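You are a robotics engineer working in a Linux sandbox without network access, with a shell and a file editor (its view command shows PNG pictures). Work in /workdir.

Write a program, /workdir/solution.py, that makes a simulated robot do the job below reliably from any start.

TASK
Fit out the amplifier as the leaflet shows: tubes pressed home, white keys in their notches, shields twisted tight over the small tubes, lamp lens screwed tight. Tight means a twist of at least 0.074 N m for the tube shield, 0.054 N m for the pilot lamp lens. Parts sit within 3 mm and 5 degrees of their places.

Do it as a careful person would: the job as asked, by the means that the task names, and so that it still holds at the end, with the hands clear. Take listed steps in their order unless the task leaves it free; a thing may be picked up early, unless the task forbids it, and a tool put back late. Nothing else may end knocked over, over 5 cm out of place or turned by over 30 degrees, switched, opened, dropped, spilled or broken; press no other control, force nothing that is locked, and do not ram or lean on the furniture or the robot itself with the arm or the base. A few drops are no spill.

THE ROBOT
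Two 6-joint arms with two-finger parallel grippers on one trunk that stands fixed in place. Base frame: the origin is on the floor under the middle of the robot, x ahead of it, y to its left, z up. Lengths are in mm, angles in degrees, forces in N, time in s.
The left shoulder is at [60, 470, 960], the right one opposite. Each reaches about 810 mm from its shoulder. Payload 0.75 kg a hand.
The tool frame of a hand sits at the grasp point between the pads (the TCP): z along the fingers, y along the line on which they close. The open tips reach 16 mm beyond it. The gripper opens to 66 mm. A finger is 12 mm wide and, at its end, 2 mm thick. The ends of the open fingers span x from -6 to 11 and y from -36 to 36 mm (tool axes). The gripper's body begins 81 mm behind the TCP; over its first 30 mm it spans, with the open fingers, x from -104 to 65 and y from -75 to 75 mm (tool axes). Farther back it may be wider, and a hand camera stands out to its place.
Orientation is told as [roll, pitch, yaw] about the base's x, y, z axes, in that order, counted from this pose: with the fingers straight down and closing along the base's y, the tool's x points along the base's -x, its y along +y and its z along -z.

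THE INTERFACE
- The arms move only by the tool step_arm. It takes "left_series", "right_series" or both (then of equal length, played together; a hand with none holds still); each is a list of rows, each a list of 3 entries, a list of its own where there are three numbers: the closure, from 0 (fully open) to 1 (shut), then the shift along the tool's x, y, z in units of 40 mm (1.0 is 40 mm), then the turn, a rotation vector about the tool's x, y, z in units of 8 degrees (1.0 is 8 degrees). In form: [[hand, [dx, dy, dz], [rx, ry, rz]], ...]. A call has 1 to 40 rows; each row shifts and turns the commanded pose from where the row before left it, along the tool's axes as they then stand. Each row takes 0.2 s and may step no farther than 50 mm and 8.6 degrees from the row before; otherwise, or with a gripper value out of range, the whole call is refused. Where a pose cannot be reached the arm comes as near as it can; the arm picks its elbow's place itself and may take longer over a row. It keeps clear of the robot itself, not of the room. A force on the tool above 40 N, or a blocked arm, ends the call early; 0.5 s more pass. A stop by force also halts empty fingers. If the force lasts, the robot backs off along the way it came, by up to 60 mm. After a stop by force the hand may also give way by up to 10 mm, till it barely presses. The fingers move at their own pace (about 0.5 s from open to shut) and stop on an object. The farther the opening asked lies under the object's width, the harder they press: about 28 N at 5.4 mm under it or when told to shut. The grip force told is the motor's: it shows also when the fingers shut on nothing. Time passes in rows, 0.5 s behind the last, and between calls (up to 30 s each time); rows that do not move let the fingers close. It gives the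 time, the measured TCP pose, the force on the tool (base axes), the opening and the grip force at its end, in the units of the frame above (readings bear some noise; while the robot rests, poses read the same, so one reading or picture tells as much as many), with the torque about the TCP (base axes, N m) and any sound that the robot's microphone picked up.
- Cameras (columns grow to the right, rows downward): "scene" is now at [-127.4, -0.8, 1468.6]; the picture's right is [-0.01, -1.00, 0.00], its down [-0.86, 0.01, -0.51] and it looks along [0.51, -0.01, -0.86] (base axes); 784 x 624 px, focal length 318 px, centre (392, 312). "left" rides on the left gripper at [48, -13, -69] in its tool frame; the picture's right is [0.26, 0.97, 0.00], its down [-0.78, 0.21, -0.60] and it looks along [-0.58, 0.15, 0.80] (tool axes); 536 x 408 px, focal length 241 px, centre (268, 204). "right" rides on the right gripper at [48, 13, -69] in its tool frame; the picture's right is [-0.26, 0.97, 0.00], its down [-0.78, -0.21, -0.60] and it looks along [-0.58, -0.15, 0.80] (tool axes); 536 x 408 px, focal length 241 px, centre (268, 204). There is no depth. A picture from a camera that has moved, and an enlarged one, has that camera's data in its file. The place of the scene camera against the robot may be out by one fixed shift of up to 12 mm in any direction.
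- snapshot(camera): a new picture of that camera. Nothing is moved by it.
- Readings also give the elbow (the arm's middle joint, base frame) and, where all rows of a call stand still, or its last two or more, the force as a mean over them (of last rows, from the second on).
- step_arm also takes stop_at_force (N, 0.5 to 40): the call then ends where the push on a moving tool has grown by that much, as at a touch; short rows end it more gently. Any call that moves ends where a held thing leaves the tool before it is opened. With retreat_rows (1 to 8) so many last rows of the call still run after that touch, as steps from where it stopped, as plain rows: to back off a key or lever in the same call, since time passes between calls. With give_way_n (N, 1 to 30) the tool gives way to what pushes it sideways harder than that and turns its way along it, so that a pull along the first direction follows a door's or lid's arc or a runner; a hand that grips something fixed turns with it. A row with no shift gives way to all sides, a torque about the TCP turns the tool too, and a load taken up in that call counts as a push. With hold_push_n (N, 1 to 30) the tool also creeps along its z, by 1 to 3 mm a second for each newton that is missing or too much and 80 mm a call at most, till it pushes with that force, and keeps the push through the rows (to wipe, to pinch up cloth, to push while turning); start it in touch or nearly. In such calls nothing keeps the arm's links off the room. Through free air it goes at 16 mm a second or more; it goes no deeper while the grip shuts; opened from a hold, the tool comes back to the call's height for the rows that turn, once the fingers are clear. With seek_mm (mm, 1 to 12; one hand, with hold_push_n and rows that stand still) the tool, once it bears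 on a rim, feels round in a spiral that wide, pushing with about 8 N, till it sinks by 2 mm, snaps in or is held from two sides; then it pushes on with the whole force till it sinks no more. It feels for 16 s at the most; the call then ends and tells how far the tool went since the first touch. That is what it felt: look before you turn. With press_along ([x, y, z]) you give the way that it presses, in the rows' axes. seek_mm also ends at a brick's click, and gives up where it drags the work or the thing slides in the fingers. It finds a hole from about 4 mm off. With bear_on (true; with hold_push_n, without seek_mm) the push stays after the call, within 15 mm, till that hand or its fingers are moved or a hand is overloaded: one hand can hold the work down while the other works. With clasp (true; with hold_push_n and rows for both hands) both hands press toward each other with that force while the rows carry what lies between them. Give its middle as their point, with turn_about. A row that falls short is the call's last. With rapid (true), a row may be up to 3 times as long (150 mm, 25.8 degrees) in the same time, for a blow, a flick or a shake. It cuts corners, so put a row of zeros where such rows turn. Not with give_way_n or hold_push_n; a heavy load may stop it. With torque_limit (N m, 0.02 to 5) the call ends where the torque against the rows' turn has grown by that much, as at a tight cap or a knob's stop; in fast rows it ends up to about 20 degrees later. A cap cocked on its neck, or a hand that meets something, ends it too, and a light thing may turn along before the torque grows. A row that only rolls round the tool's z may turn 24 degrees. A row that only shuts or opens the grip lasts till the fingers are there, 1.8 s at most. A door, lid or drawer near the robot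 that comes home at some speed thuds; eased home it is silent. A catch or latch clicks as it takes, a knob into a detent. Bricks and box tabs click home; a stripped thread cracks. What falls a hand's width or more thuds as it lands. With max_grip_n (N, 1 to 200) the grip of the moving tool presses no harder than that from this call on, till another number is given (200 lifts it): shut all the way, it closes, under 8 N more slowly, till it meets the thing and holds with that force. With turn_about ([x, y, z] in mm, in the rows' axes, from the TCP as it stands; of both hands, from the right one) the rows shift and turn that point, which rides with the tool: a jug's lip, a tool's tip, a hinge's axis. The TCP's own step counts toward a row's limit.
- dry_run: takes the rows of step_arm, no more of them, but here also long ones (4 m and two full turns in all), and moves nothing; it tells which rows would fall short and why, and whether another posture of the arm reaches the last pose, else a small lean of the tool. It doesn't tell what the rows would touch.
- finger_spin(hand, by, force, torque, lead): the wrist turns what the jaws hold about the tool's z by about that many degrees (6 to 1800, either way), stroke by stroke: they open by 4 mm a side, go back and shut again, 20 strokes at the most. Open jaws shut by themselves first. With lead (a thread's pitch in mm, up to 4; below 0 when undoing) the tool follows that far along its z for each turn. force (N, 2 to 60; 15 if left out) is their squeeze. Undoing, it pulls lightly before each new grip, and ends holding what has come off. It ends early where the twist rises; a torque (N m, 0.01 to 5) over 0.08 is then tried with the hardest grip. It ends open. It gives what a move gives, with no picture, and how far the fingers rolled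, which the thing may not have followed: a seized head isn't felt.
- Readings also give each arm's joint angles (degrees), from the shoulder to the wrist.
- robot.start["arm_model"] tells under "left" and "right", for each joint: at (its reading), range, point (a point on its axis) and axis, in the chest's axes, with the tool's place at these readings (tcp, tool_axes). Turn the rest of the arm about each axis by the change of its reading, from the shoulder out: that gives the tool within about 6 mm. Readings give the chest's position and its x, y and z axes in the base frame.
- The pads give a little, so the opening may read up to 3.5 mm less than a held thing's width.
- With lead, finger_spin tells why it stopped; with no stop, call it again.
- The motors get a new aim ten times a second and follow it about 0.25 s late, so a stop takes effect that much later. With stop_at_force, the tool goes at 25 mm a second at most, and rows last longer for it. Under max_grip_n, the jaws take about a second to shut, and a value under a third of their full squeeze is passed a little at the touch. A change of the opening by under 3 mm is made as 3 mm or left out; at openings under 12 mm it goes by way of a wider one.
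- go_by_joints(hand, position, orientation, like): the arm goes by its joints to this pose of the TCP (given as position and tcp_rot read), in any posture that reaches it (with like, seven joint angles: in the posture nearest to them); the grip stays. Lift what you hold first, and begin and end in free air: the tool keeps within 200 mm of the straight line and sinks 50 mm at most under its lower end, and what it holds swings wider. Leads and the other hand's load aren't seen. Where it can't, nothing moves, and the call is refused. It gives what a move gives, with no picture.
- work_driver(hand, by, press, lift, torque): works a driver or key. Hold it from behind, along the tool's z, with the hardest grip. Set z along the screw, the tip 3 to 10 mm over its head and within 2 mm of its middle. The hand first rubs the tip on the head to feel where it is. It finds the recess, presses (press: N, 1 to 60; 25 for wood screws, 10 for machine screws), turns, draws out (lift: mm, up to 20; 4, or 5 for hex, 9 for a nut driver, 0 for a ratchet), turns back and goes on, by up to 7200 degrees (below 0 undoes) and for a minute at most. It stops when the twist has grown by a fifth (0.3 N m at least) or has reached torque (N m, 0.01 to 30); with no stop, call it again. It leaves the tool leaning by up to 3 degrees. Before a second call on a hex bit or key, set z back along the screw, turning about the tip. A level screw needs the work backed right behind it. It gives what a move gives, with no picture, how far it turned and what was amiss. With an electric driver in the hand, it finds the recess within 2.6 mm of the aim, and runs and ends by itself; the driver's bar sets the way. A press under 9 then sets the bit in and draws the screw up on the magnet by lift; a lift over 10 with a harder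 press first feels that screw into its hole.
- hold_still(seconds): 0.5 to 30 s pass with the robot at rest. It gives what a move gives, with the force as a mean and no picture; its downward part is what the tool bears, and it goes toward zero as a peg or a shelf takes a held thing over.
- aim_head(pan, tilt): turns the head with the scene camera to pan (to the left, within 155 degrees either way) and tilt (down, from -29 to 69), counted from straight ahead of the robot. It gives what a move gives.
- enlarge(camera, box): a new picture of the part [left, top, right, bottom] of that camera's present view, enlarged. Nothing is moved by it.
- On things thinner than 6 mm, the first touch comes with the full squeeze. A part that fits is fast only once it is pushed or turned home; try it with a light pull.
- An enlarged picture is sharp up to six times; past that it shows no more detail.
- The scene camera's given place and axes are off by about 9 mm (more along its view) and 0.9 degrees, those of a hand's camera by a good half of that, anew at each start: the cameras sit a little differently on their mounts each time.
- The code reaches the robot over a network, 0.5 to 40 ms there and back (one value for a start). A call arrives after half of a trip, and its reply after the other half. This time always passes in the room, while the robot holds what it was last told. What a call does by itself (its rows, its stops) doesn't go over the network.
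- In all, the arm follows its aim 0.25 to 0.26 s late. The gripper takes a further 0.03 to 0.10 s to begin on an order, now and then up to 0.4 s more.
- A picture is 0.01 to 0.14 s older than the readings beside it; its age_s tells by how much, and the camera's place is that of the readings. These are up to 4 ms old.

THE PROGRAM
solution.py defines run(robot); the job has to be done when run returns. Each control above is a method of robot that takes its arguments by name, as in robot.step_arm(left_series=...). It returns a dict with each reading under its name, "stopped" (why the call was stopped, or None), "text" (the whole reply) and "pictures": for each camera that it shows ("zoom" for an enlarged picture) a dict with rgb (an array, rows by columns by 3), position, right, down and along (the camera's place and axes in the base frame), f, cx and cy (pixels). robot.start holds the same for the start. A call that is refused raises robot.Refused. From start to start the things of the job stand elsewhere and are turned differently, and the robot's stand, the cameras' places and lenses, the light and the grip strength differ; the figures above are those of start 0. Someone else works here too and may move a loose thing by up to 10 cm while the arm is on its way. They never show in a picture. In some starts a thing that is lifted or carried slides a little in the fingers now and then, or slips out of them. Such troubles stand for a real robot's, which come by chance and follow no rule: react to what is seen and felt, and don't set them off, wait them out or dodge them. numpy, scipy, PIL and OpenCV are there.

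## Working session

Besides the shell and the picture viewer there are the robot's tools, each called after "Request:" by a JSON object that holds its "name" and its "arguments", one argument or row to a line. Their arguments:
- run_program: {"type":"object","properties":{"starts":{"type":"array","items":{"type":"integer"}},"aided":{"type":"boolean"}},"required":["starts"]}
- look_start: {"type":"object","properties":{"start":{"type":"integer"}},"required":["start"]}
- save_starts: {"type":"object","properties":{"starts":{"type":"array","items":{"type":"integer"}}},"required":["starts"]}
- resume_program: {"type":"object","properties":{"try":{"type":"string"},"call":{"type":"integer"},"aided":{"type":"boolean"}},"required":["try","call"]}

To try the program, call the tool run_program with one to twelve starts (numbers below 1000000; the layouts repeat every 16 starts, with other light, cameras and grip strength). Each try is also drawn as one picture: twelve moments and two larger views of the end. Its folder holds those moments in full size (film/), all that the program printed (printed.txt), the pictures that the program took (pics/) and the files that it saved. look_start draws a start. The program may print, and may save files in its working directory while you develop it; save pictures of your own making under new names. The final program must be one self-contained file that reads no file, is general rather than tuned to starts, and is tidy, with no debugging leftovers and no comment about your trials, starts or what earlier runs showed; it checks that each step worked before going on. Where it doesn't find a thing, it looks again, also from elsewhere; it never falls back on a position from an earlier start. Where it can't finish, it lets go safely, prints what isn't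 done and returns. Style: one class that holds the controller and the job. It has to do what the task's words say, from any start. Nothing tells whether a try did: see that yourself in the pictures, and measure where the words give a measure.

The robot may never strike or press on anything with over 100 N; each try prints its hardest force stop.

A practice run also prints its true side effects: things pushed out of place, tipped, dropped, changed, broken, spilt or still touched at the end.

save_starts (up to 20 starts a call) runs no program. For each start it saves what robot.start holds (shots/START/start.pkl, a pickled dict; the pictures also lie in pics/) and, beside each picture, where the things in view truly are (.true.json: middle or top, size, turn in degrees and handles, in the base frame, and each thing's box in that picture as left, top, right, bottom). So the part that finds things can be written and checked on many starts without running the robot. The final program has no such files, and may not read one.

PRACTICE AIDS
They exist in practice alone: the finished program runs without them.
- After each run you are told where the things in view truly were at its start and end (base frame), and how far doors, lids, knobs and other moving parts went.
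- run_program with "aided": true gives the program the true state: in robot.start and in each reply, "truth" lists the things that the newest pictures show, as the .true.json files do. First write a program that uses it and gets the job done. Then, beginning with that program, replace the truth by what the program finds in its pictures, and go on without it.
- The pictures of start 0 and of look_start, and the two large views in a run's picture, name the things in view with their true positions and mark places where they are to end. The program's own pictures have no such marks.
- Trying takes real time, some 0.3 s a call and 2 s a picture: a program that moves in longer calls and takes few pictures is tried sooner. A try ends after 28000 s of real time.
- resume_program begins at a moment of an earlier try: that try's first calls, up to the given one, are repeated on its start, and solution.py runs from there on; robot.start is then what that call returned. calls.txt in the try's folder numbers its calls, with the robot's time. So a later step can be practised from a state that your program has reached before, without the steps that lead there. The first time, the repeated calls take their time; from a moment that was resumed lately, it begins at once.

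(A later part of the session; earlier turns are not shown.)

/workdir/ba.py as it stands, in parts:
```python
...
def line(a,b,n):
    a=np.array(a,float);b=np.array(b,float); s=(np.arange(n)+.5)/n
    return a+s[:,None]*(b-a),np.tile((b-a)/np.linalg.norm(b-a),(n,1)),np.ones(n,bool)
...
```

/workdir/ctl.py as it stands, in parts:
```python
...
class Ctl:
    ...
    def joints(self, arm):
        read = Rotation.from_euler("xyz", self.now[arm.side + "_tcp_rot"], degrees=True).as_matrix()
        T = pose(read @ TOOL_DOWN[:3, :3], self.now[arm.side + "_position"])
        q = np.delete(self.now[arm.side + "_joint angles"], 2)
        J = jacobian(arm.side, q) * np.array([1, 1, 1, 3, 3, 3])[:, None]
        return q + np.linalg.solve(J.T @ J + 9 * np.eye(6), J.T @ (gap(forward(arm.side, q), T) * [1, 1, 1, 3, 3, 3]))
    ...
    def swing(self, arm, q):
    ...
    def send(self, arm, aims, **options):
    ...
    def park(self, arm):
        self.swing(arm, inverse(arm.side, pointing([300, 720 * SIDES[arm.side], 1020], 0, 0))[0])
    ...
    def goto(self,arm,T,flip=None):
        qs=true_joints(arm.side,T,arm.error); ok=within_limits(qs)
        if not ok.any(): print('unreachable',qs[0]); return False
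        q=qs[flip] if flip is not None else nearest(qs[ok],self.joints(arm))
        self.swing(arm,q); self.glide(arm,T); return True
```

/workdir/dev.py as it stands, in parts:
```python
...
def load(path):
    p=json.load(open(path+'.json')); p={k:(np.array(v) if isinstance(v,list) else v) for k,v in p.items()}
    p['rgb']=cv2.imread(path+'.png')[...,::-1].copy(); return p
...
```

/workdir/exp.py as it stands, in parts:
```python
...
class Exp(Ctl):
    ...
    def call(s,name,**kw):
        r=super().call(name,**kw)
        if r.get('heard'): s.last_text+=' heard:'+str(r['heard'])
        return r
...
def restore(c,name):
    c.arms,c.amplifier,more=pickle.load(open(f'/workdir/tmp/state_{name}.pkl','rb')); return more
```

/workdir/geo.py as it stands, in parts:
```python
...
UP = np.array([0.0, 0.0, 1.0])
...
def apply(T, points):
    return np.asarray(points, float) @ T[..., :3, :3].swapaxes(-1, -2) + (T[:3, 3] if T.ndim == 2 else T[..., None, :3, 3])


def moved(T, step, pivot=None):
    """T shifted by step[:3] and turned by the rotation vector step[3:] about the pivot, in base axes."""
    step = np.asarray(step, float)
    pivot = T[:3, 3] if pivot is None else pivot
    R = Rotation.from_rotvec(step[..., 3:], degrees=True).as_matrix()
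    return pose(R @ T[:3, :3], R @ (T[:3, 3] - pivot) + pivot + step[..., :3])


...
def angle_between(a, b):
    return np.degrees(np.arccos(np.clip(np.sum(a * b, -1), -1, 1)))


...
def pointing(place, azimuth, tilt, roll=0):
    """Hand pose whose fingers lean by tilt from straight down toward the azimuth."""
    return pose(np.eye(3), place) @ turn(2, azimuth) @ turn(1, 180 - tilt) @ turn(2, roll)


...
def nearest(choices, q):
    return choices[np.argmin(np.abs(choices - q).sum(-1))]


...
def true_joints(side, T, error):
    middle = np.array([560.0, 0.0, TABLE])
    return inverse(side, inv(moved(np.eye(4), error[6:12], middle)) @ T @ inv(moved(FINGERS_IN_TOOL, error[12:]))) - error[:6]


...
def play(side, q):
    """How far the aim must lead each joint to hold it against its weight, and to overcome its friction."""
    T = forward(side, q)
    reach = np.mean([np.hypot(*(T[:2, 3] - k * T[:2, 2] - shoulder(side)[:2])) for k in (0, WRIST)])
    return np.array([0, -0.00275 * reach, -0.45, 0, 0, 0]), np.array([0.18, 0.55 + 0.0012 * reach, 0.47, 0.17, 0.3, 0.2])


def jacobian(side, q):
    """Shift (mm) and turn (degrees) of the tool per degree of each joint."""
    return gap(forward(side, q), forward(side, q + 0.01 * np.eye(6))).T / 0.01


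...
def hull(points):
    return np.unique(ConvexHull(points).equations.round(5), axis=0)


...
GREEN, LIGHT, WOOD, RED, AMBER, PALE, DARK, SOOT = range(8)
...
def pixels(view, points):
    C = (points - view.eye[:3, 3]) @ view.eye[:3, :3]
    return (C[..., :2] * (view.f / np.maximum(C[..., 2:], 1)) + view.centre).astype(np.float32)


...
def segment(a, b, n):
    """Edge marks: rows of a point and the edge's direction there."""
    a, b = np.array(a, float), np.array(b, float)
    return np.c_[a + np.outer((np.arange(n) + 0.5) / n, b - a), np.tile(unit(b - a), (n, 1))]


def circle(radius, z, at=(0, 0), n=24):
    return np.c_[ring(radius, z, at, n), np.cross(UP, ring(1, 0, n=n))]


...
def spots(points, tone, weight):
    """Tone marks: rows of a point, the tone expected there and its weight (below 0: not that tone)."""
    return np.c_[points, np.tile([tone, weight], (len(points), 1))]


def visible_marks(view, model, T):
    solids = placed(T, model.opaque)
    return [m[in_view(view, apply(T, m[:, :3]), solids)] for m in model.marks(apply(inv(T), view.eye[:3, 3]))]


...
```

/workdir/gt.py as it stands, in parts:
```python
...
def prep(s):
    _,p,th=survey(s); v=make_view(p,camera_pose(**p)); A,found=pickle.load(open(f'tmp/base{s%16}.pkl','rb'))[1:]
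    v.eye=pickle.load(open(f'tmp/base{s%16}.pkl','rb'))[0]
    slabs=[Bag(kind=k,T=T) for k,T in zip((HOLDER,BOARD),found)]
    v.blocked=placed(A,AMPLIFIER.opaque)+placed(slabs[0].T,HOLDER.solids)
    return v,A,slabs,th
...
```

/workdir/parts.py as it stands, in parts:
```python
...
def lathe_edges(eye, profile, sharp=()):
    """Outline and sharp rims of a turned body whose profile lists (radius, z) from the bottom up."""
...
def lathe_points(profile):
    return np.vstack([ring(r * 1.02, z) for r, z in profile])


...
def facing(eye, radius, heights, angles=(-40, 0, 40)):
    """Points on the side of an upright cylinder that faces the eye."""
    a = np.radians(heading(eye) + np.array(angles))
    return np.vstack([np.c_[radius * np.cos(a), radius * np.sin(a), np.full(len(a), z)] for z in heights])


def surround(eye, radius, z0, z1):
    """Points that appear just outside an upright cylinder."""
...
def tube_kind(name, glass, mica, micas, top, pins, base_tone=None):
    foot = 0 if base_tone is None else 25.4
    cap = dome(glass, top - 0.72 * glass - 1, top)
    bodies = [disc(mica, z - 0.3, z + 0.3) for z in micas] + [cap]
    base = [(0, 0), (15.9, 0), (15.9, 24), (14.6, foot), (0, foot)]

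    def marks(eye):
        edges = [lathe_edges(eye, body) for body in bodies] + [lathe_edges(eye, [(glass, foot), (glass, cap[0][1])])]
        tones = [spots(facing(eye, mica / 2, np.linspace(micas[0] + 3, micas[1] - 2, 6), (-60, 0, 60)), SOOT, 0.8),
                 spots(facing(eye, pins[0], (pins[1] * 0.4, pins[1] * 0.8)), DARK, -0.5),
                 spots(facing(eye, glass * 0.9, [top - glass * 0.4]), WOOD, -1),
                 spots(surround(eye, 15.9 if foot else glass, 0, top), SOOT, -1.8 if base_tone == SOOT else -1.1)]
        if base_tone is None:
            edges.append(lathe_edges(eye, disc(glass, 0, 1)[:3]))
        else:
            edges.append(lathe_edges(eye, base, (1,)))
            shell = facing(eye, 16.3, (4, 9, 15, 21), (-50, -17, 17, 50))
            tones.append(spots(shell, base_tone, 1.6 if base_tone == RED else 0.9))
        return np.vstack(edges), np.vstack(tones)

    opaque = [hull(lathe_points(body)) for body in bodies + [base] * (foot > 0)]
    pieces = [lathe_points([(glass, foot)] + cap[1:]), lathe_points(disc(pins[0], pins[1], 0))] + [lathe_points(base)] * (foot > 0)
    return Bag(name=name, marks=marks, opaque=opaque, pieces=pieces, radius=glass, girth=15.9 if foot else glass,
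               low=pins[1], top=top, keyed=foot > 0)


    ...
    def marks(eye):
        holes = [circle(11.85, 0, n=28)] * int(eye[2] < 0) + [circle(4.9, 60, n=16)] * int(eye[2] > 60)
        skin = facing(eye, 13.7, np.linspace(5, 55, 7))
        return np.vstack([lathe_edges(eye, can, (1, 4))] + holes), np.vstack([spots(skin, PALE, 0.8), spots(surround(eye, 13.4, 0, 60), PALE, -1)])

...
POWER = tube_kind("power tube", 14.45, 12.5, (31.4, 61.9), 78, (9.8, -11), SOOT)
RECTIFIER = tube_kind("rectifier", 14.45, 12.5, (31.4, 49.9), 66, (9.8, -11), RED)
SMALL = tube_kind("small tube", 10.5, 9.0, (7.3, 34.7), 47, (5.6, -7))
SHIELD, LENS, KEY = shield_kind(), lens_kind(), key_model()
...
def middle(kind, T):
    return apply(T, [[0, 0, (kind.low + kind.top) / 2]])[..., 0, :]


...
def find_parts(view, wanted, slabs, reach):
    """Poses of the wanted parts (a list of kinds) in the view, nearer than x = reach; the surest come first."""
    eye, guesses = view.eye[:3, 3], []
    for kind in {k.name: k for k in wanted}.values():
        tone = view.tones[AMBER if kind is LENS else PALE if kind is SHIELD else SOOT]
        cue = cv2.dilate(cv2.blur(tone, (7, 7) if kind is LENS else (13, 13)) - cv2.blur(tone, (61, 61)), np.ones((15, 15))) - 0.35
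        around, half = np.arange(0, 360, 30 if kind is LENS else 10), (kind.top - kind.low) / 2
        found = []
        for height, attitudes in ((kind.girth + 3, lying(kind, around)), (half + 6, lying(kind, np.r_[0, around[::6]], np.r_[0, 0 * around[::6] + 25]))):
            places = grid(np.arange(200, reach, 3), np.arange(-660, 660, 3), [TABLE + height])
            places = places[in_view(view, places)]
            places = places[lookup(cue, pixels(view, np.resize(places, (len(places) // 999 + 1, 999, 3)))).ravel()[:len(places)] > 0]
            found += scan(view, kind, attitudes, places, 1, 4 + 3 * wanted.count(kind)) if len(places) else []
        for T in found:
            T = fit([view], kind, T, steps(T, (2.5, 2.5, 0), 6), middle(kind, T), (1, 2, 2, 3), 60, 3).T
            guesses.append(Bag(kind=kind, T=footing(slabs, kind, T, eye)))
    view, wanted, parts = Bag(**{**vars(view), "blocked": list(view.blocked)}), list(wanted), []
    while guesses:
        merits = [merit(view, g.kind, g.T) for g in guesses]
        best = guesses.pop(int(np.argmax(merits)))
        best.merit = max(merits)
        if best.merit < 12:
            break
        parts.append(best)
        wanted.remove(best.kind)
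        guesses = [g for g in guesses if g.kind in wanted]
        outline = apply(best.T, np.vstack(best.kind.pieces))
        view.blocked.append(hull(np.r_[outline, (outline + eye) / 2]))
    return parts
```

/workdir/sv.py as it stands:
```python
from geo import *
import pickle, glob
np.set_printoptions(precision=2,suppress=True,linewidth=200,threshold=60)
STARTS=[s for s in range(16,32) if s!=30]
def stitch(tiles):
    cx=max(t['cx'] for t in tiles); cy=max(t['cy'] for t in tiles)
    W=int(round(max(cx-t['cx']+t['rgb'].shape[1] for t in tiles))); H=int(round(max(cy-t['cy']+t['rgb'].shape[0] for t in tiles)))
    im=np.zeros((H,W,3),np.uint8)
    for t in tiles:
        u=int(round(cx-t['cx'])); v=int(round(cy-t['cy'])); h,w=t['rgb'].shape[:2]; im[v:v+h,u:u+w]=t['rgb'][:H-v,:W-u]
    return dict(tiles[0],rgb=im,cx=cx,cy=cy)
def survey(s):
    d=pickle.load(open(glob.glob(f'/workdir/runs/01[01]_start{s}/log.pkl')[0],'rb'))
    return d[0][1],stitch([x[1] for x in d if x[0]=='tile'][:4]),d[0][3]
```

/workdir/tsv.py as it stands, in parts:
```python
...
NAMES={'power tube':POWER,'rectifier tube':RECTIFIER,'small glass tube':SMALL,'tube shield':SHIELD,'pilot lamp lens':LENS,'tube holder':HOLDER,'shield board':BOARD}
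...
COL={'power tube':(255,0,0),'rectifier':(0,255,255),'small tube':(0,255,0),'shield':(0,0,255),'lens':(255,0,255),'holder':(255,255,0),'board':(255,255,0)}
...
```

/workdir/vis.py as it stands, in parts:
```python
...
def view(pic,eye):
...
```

View /workdir/tmp/m.png

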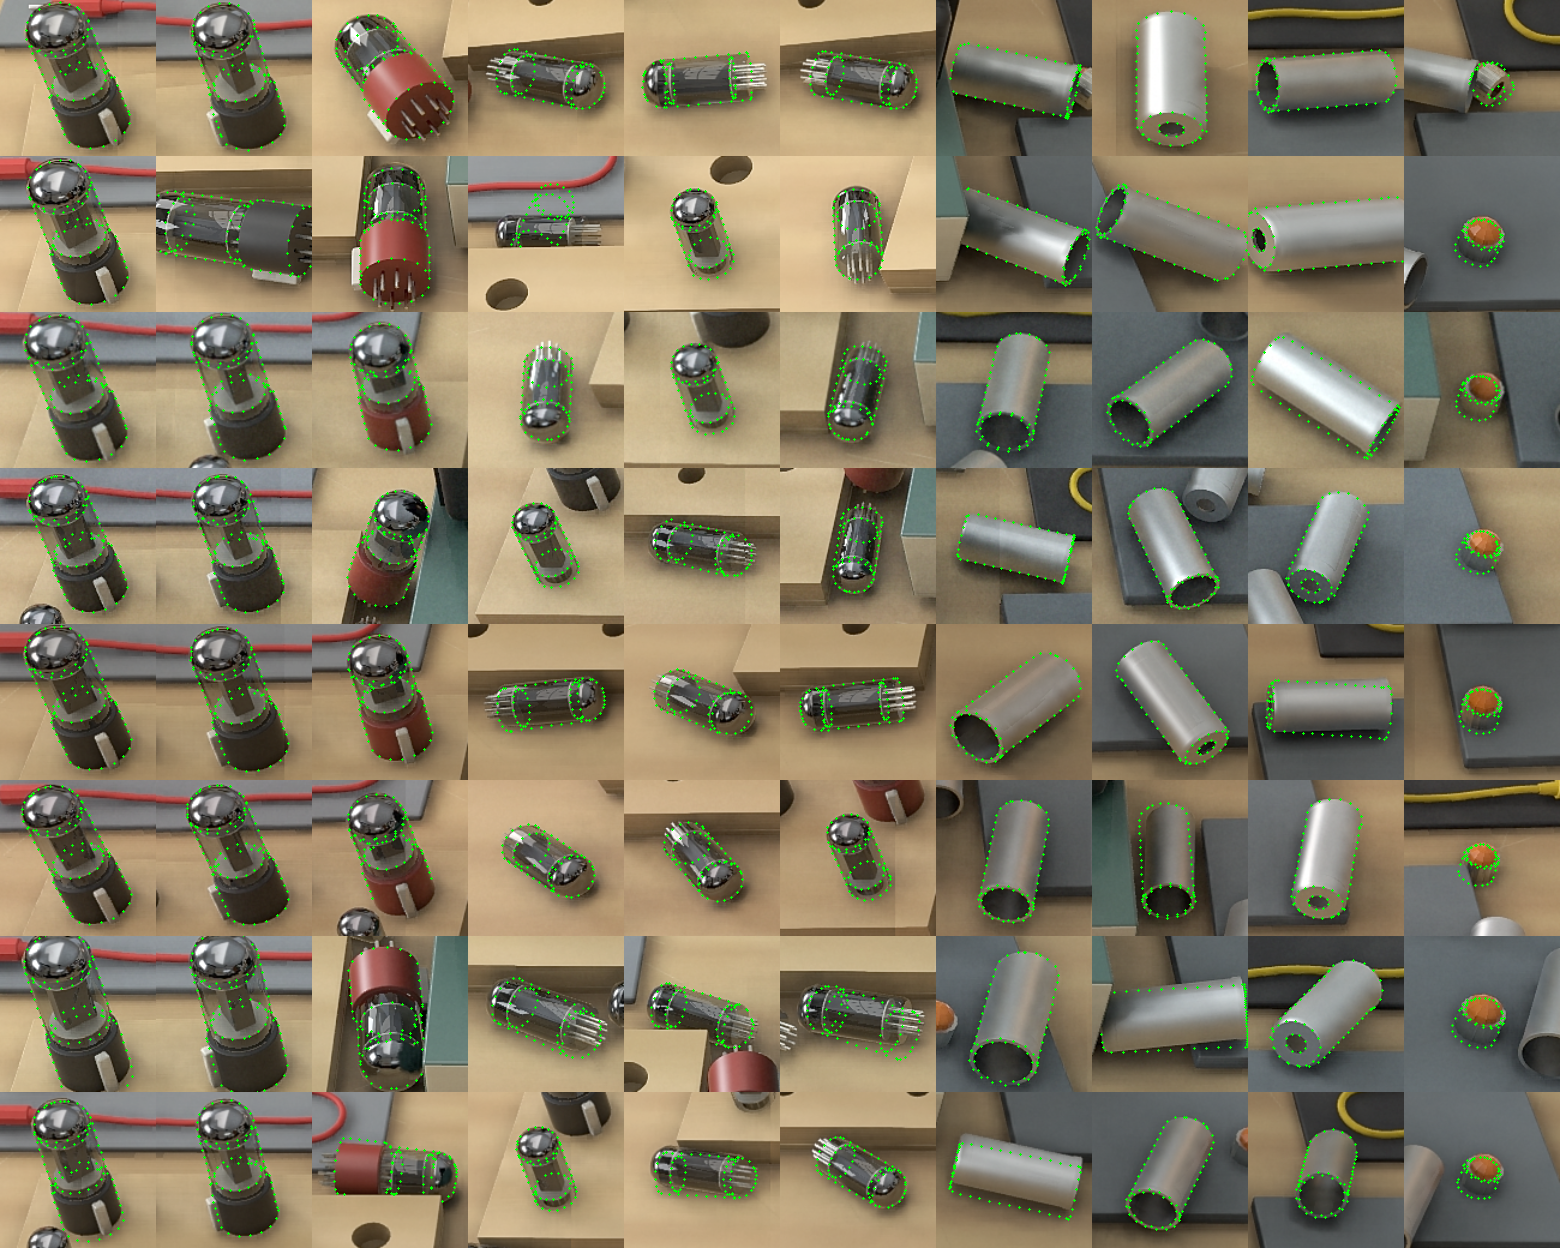

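```bash
cd /workdir && python - <<'EOF'
s=open('/workdir/parts.py').read()
a=s.index("    def marks(eye):\n        edges = [lathe_edges(eye, body)"); b=s.index("    opaque = [hull(lathe_points(body))")
s=s[:a]+'''    def marks(eye):
        edges = [lathe_edges(eye, body) for body in bodies] + [lathe_edges(eye, [(glass, foot), (glass, cap[0][1])])]
        edges += [segment(p + UP * (pins[1] + 1), p + UP * (0 if foot else 5), 5) for p in facing(eye, pins[0] - 1, [0], (-60, -25, 0, 25, 60))]
        plate = facing(eye, mica / 2, np.linspace(micas[0] + 3, micas[1] - 2, 6), (-60, 0, 60))
        outside, weight = surround(eye, 15.9 if foot else glass, 0, top), 0.9 if base_tone == SOOT else 0.6
        tones = [spots(plate, SOOT, 0.3), spots(plate, DARK, 0.4), spots(outside, SOOT, -weight), spots(outside, DARK, -0.4),
                 spots(facing(eye, glass * 1.03, cap[0][1] + np.array([0.5, 2.5])), WOOD, -0.6)]
        if foot:
            edges.append(lathe_edges(eye, base, (1,)))
            shell = facing(eye, 16.3, (4, 9, 15, 21), (-50, -17, 17, 50))
            tones += [spots(shell, RED, 1.6)] if base_tone == RED else [spots(shell, DARK, 0.7), spots(shell, RED, -0.4)]
        return np.vstack(edges), np.vstack(tones)

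'''+s[b:]
s=s.replace('''        tone = view.tones[AMBER if kind is LENS else PALE if kind is SHIELD else SOOT]
        cue = cv2.dilate(cv2.blur(tone, (7, 7) if kind is LENS else (13, 13)) - cv2.blur(tone, (61, 61)), np.ones((15, 15))) - 0.35
''','''        tone = view.tones[AMBER if kind is LENS else PALE if kind is SHIELD else DARK]
        cue = cv2.dilate(cv2.blur(tone, (7, 7) if kind is LENS else (13, 13)) - cv2.blur(tone, (81, 81)), np.ones((21, 21))) - 0.3
''')
open('/workdir/parts.py','w').write(s)
EOF
cat > tsv2.py <<'EOF'
from gt import *
def do(s):
    v,A,slabs,th=prep(s); t0=time.time()
    parts=find_parts(v,[POWER]*2+[RECTIFIER]+[SMALL]*3+[SHIELD]*3+[LENS],slabs,A[0,3]+130)
    out=f'{s%16} t={time.time()-t0:.0f} '; im=(255*(v.rgb[...,::-1]/255.)**.8).astype(np.uint8).copy(); crops=[]; good=0
    for q in parts:
        m=middle(q.kind,q.T); ts=[t for t in th if NAMES.get(t['name']) is q.kind]
        t=min(ts,key=lambda t:np.linalg.norm(m-t['centre'])); e=np.linalg.norm(m-t['centre']); de=angle_between(q.T[:3,2],UP)-t['tilt']
        out+=f"{q.kind.name[:2]}{q.merit:.0f}"+(f':{e:.0f}!! ' if e>12 else ' ')+(f'(tilt{de:.0f}) ' if abs(de)>20 else ''); good+=e<=12
        u=pixels(v,m).astype(int); x0,y0=np.clip(u-65,0,v.size-130); cr=cv2.resize(im[y0:y0+130,x0:x0+130],None,fx=1.2,fy=1.2)
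        for w in pixels(v,apply(q.T,visible_marks(v,q.kind,q.T)[0][::2,:3])): cv2.circle(cr,tuple(np.round((w-[x0,y0]+.5)*1.2-.5).astype(int).tolist()),1,COL[q.kind.name],-1)
        crops.append(cr)
    pickle.dump((A,[(q.kind.name,q.T) for q in slabs+parts]),open(f'tmp/sv{s%16}.pkl','wb'))
    return f'{good} '+out,np.hstack(crops+[crops[0]*0]*(10-len(crops)))
if __name__=='__main__':
    from multiprocessing import Pool
    cv2.setNumThreads(1)
    with Pool(2) as P: R=P.map(do,[16+int(a) for a in sys.argv[1:]] or STARTS,1)
    print('\n'.join(r[0] for r in R)); cv2.imwrite('tmp/m.png',np.vstack([r[1] for r in R[:8]]))
    if R[8:]: cv2.imwrite('tmp/m2.png',np.vstack([r[1] for r in R[8:]]))
EOF
export OMP_NUM_THREADS=1 OPENBLAS_NUM_THREADS=1; time python tsv2.py
```

```text
9 0 t=25 sh97 sh76 po76 re71 po64 sm61 sh49 sm38 sm34 
7 1 t=26 sh79 re77 po69 po64 sm44 sh41:491!! sh40 le39 sm30:26!! (tilt-70) sm25:712!! 
8 2 t=26 po86 sh83 sh80 po66:74!! sh63 sm46 sm36:13!! sm31 re31 le28 
8 3 t=29 sh93 po84 sh76 re75 po67 sm50 sh42:529!! le34 sm27 sm26:421!! 
6 4 t=28 sh85 po77 po69:75!! sh69 sm53 sh44:550!! le35 (tilt95) re30:106!! (tilt83) sm29:28!! (tilt-63) sm26 
9 5 t=25 sh87 sh82 po76 po72:74!! sh65 sm51 sm49 sm31 le31 (tilt101) re30 
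8 6 t=23 sh98 sh86 po82 po64 re63 sh54 le34 sm32 sm25:624!! sm25:580!! (tilt-58) 
8 7 t=24 sh85 po65 po60 sh57 sm45 sh39:498!! le30 sm29 sm27:713!! re21 
9 8 t=21 sh86 sh72 po69 sh68 po64 re50 sm45 sm36 le31 sm24:13!! (tilt29) 
10 9 t=22 po89 sh86 po85 sh80 re67 sh52 sm45 sm43 sm38 le37 
7 10 t=23 sh95 po86 sh70 po69:73!! sh48 sm41 le36 (tilt91) re31:60!! (tilt33) sm30 sm26:644!! 
9 11 t=22 po79 sh79 po64 sm51 sh46 sh44 sm41 sm40 re19:25!! (tilt-68) le18 (tilt31) 
10 12 t=23 po86 sh81 sh78 sh77 re70 po63 sm51 sm47 sm44 le34 
7 13 t=24 sh86 sh75 po73 sh66 po66:117!! (tilt-81) sm35 le34 sm29 re27:209!! (tilt23) sm25:185!! 
9 15 t=26 po82 po81 sh80 sh66 sh62 re49 sm39 sm37 le33 sm24:14!! 
real	3m18.565s
user	6m9.228s
sys	0m2.234s
```

```bash
cd /workdir && cat > solution.py <<'EOF'
import sys
sys.path.insert(0,'/workdir')
from exp import *
def run(robot):
    c=Exp(robot); G,S=restore(c,'a'); out=[]
    for side,T in (('left',pointing([500,40,930],-30,45,180)),('right',pointing([560,-100,930],20,55,0))):
        A=c.arms[side]; A.closure=0.3; c.swing(A,c.joints(A)); c.goto(A,T)
        for i in range(45):
            goal=moved(T,np.r_[rng.normal(size=3)*[1,1,3],0,0,0]); q=c.joints(A)
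            target=nearest(true_joints(side,goal,A.error),q); sag,fr=play(side,target)
            aim=target+sag+fr*np.sign(target-q)*rng.uniform(.6,1.2,6)
            c.send(A,[aim,aim]); q1=c.joints(A); raw=np.delete(c.now[side+'_joint angles'],2)
            if i%3==0: c.call('hold_still',seconds=2)
            out.append((side,q,aim,q1,c.joints(A),sag,fr,raw))
        c.park(A)
    pickle.dump(out,open('fine.pkl','wb'))
EOF
tail -1 runs/021_start28/calls.txt
```

```text
352 356.7 s enlarge
```

Request:
{"name": "resume_program", "arguments": {
  "try": "021_start28",
  "call": 352
}}

```text
start 28: the program ran to its end; ended at 537 s after 135 calls; force stops 0; side effects: none; picture: runs/022_start28/film.png
truly, at the start (base frame, mm): amplifier chassis middle [530.0, -10.0, 801.0], turned -92.0 degrees; power tube middle [465.0, 422.0, 755.0], turned -90.0 degrees; power tube middle [529.0, 303.0, 793.0], turned -143.0 degrees; rectifier tube middle [530.0, 231.0, 787.0], turned -63.0 degrees; small glass tube middle [468.0, 370.0, 779.0], turned -88.0 degrees; small glass tube middle [470.0, 300.0, 779.0], turned -88.0 degrees; small glass tube middle [472.0, 230.0, 779.0], turned -88.0 degrees; tube shield middle [439.0, -310.0, 763.0], turned 60.0 degrees; tube shield middle [515.0, -384.0, 763.0], turned 73.0 degrees; tube shield middle [495.0, -269.0, 763.0], turned -170.0 degrees; pilot lamp lens middle [431.0, -239.0, 749.0], turned -132.0 degrees; tube holder middle [502.0, 301.0, 749.0], turned -88.0 degrees; shield board middle [496.0, -324.0, 744.0], turned -102.0 degrees
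truly, at the end (base frame, mm): amplifier chassis middle [530.0, -10.0, 801.0], turned -92.0 degrees; power tube middle [465.0, 422.0, 755.0], turned -90.0 degrees; power tube middle [529.0, 303.0, 793.0], turned -143.0 degrees; rectifier tube middle [530.0, 231.0, 787.0], turned -63.0 degrees; small glass tube middle [489.0, -34.0, 824.0], turned -111.0 degrees; small glass tube middle [491.0, 36.0, 824.0], turned -104.0 degrees; small glass tube middle [494.0, 106.0, 824.0], turned -95.0 degrees; tube shield middle [494.0, 106.0, 827.0], turned 89.0 degrees; tube shield middle [515.0, -381.0, 762.0], turned 79.0 degrees; tube shield middle [492.0, -269.0, 763.0], turned -168.0 degrees; pilot lamp lens middle [431.0, -239.0, 749.0], turned -132.0 degrees
```

```bash
cd /workdir && python - <<'EOF'
from sv import *
import matplotlib
EOF
python - <<'EOF'
from sv import *
D=pickle.load(open('/workdir/runs/022_start28/fine.pkl','rb'))
im=np.full((2*260,6*260,3),255,np.uint8)
for r,side in enumerate(('left','right')):
    q0,aim,q1,q2,sag,fr,raw=[np.array(x) for x in zip(*[d[1:] for d in D if d[0]==side])]
    print(side,'q',q0[0],'sag',sag[0],'fr',fr[0]); print(' creep rms',np.sqrt(((q2-q1)[::3]**2).mean(0)).round(3),'raw-refined',(raw-q1).std(0).round(3))
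    for j in range(6):
        x=(aim-q0)[:,j]; y=(q1-q0)[:,j]
        f=lambda p:np.maximum(x-p[0],0)+np.minimum(x-p[1],0)-y
        s=least_squares(f,[sag[0,j]+fr[0,j]*.8,sag[0,j]-fr[0,j]*.8]); J=jacobian(side,q0[0])
        print('  j',j,'sag %.2f fr %.2f res %.3f deg = %.2f mm'%(s.x.mean(),(s.x[0]-s.x[1])/2,s.fun.std(),s.fun.std()*np.linalg.norm(J[:3,j])))
        k=100/np.abs(x-sag[0,j]).max()
        for a,b in zip(x-sag[0,j],y): cv2.circle(im,(int(130+260*j+k*a),int(130+260*r-2*k*b)),2,(0,0,0),-1)
        cv2.line(im,(260*j+10,130+260*r),(260*j+250,130+260*r),(0,0,255))
cv2.imwrite('/workdir/tmp/m.png',im)
EOF
```

```text
left q [  48.73   30.78   82.67  -31.95   27.94 -136.49] sag [ 0.   -1.51 -0.45  0.    0.    0.  ] fr [0.18 1.21 0.47 0.17 0.3  0.2 ]
 creep rms [0.03 0.09 0.1  0.04 0.06 0.02] raw-refined [0.03 0.02 0.02 0.01 0.02 0.02]
  j 0 sag -0.05 fr 0.15 res 0.112 deg = 1.20 mm
  j 1 sag -1.44 fr 1.22 res 0.162 deg = 1.73 mm
  j 2 sag -0.46 fr 0.43 res 0.280 deg = 2.36 mm
  j 3 sag 0.06 fr -0.04 res 0.371 deg = 0.61 mm
  j 4 sag -0.15 fr 0.16 res 0.202 deg = 0.71 mm
  j 5 sag -0.16 fr -0.02 res 0.422 deg = 0.00 mm
right q [ 40.91  29.68  88.55 -61.38  18.8   74.91] sag [ 0.   -1.49 -0.45  0.    0.    0.  ] fr [0.18 1.2  0.47 0.17 0.3  0.2 ]
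 creep rms [0.02 0.08 0.16 0.15 0.05 0.14] raw-refined [0.03 0.02 0.02 0.01 0.02 0.01]
  j 0 sag 0.01 fr 0.13 res 0.096 deg = 1.04 mm
  j 1 sag -1.50 fr 1.16 res 0.146 deg = 1.57 mm
  j 2 sag -0.36 fr 0.45 res 0.166 deg = 1.42 mm
  j 3 sag -0.19 fr 0.02 res 0.573 deg = 0.64 mm
  j 4 sag -0.05 fr 0.16 res 0.215 deg = 0.75 mm
  j 5 sag 0.07 fr 0.01 res 0.606 deg = 0.00 mmTraceback (most recent call last):
  File "<stdin>", line 2, in <module>
ModuleNotFoundError: No module named 'matplotlib'
```

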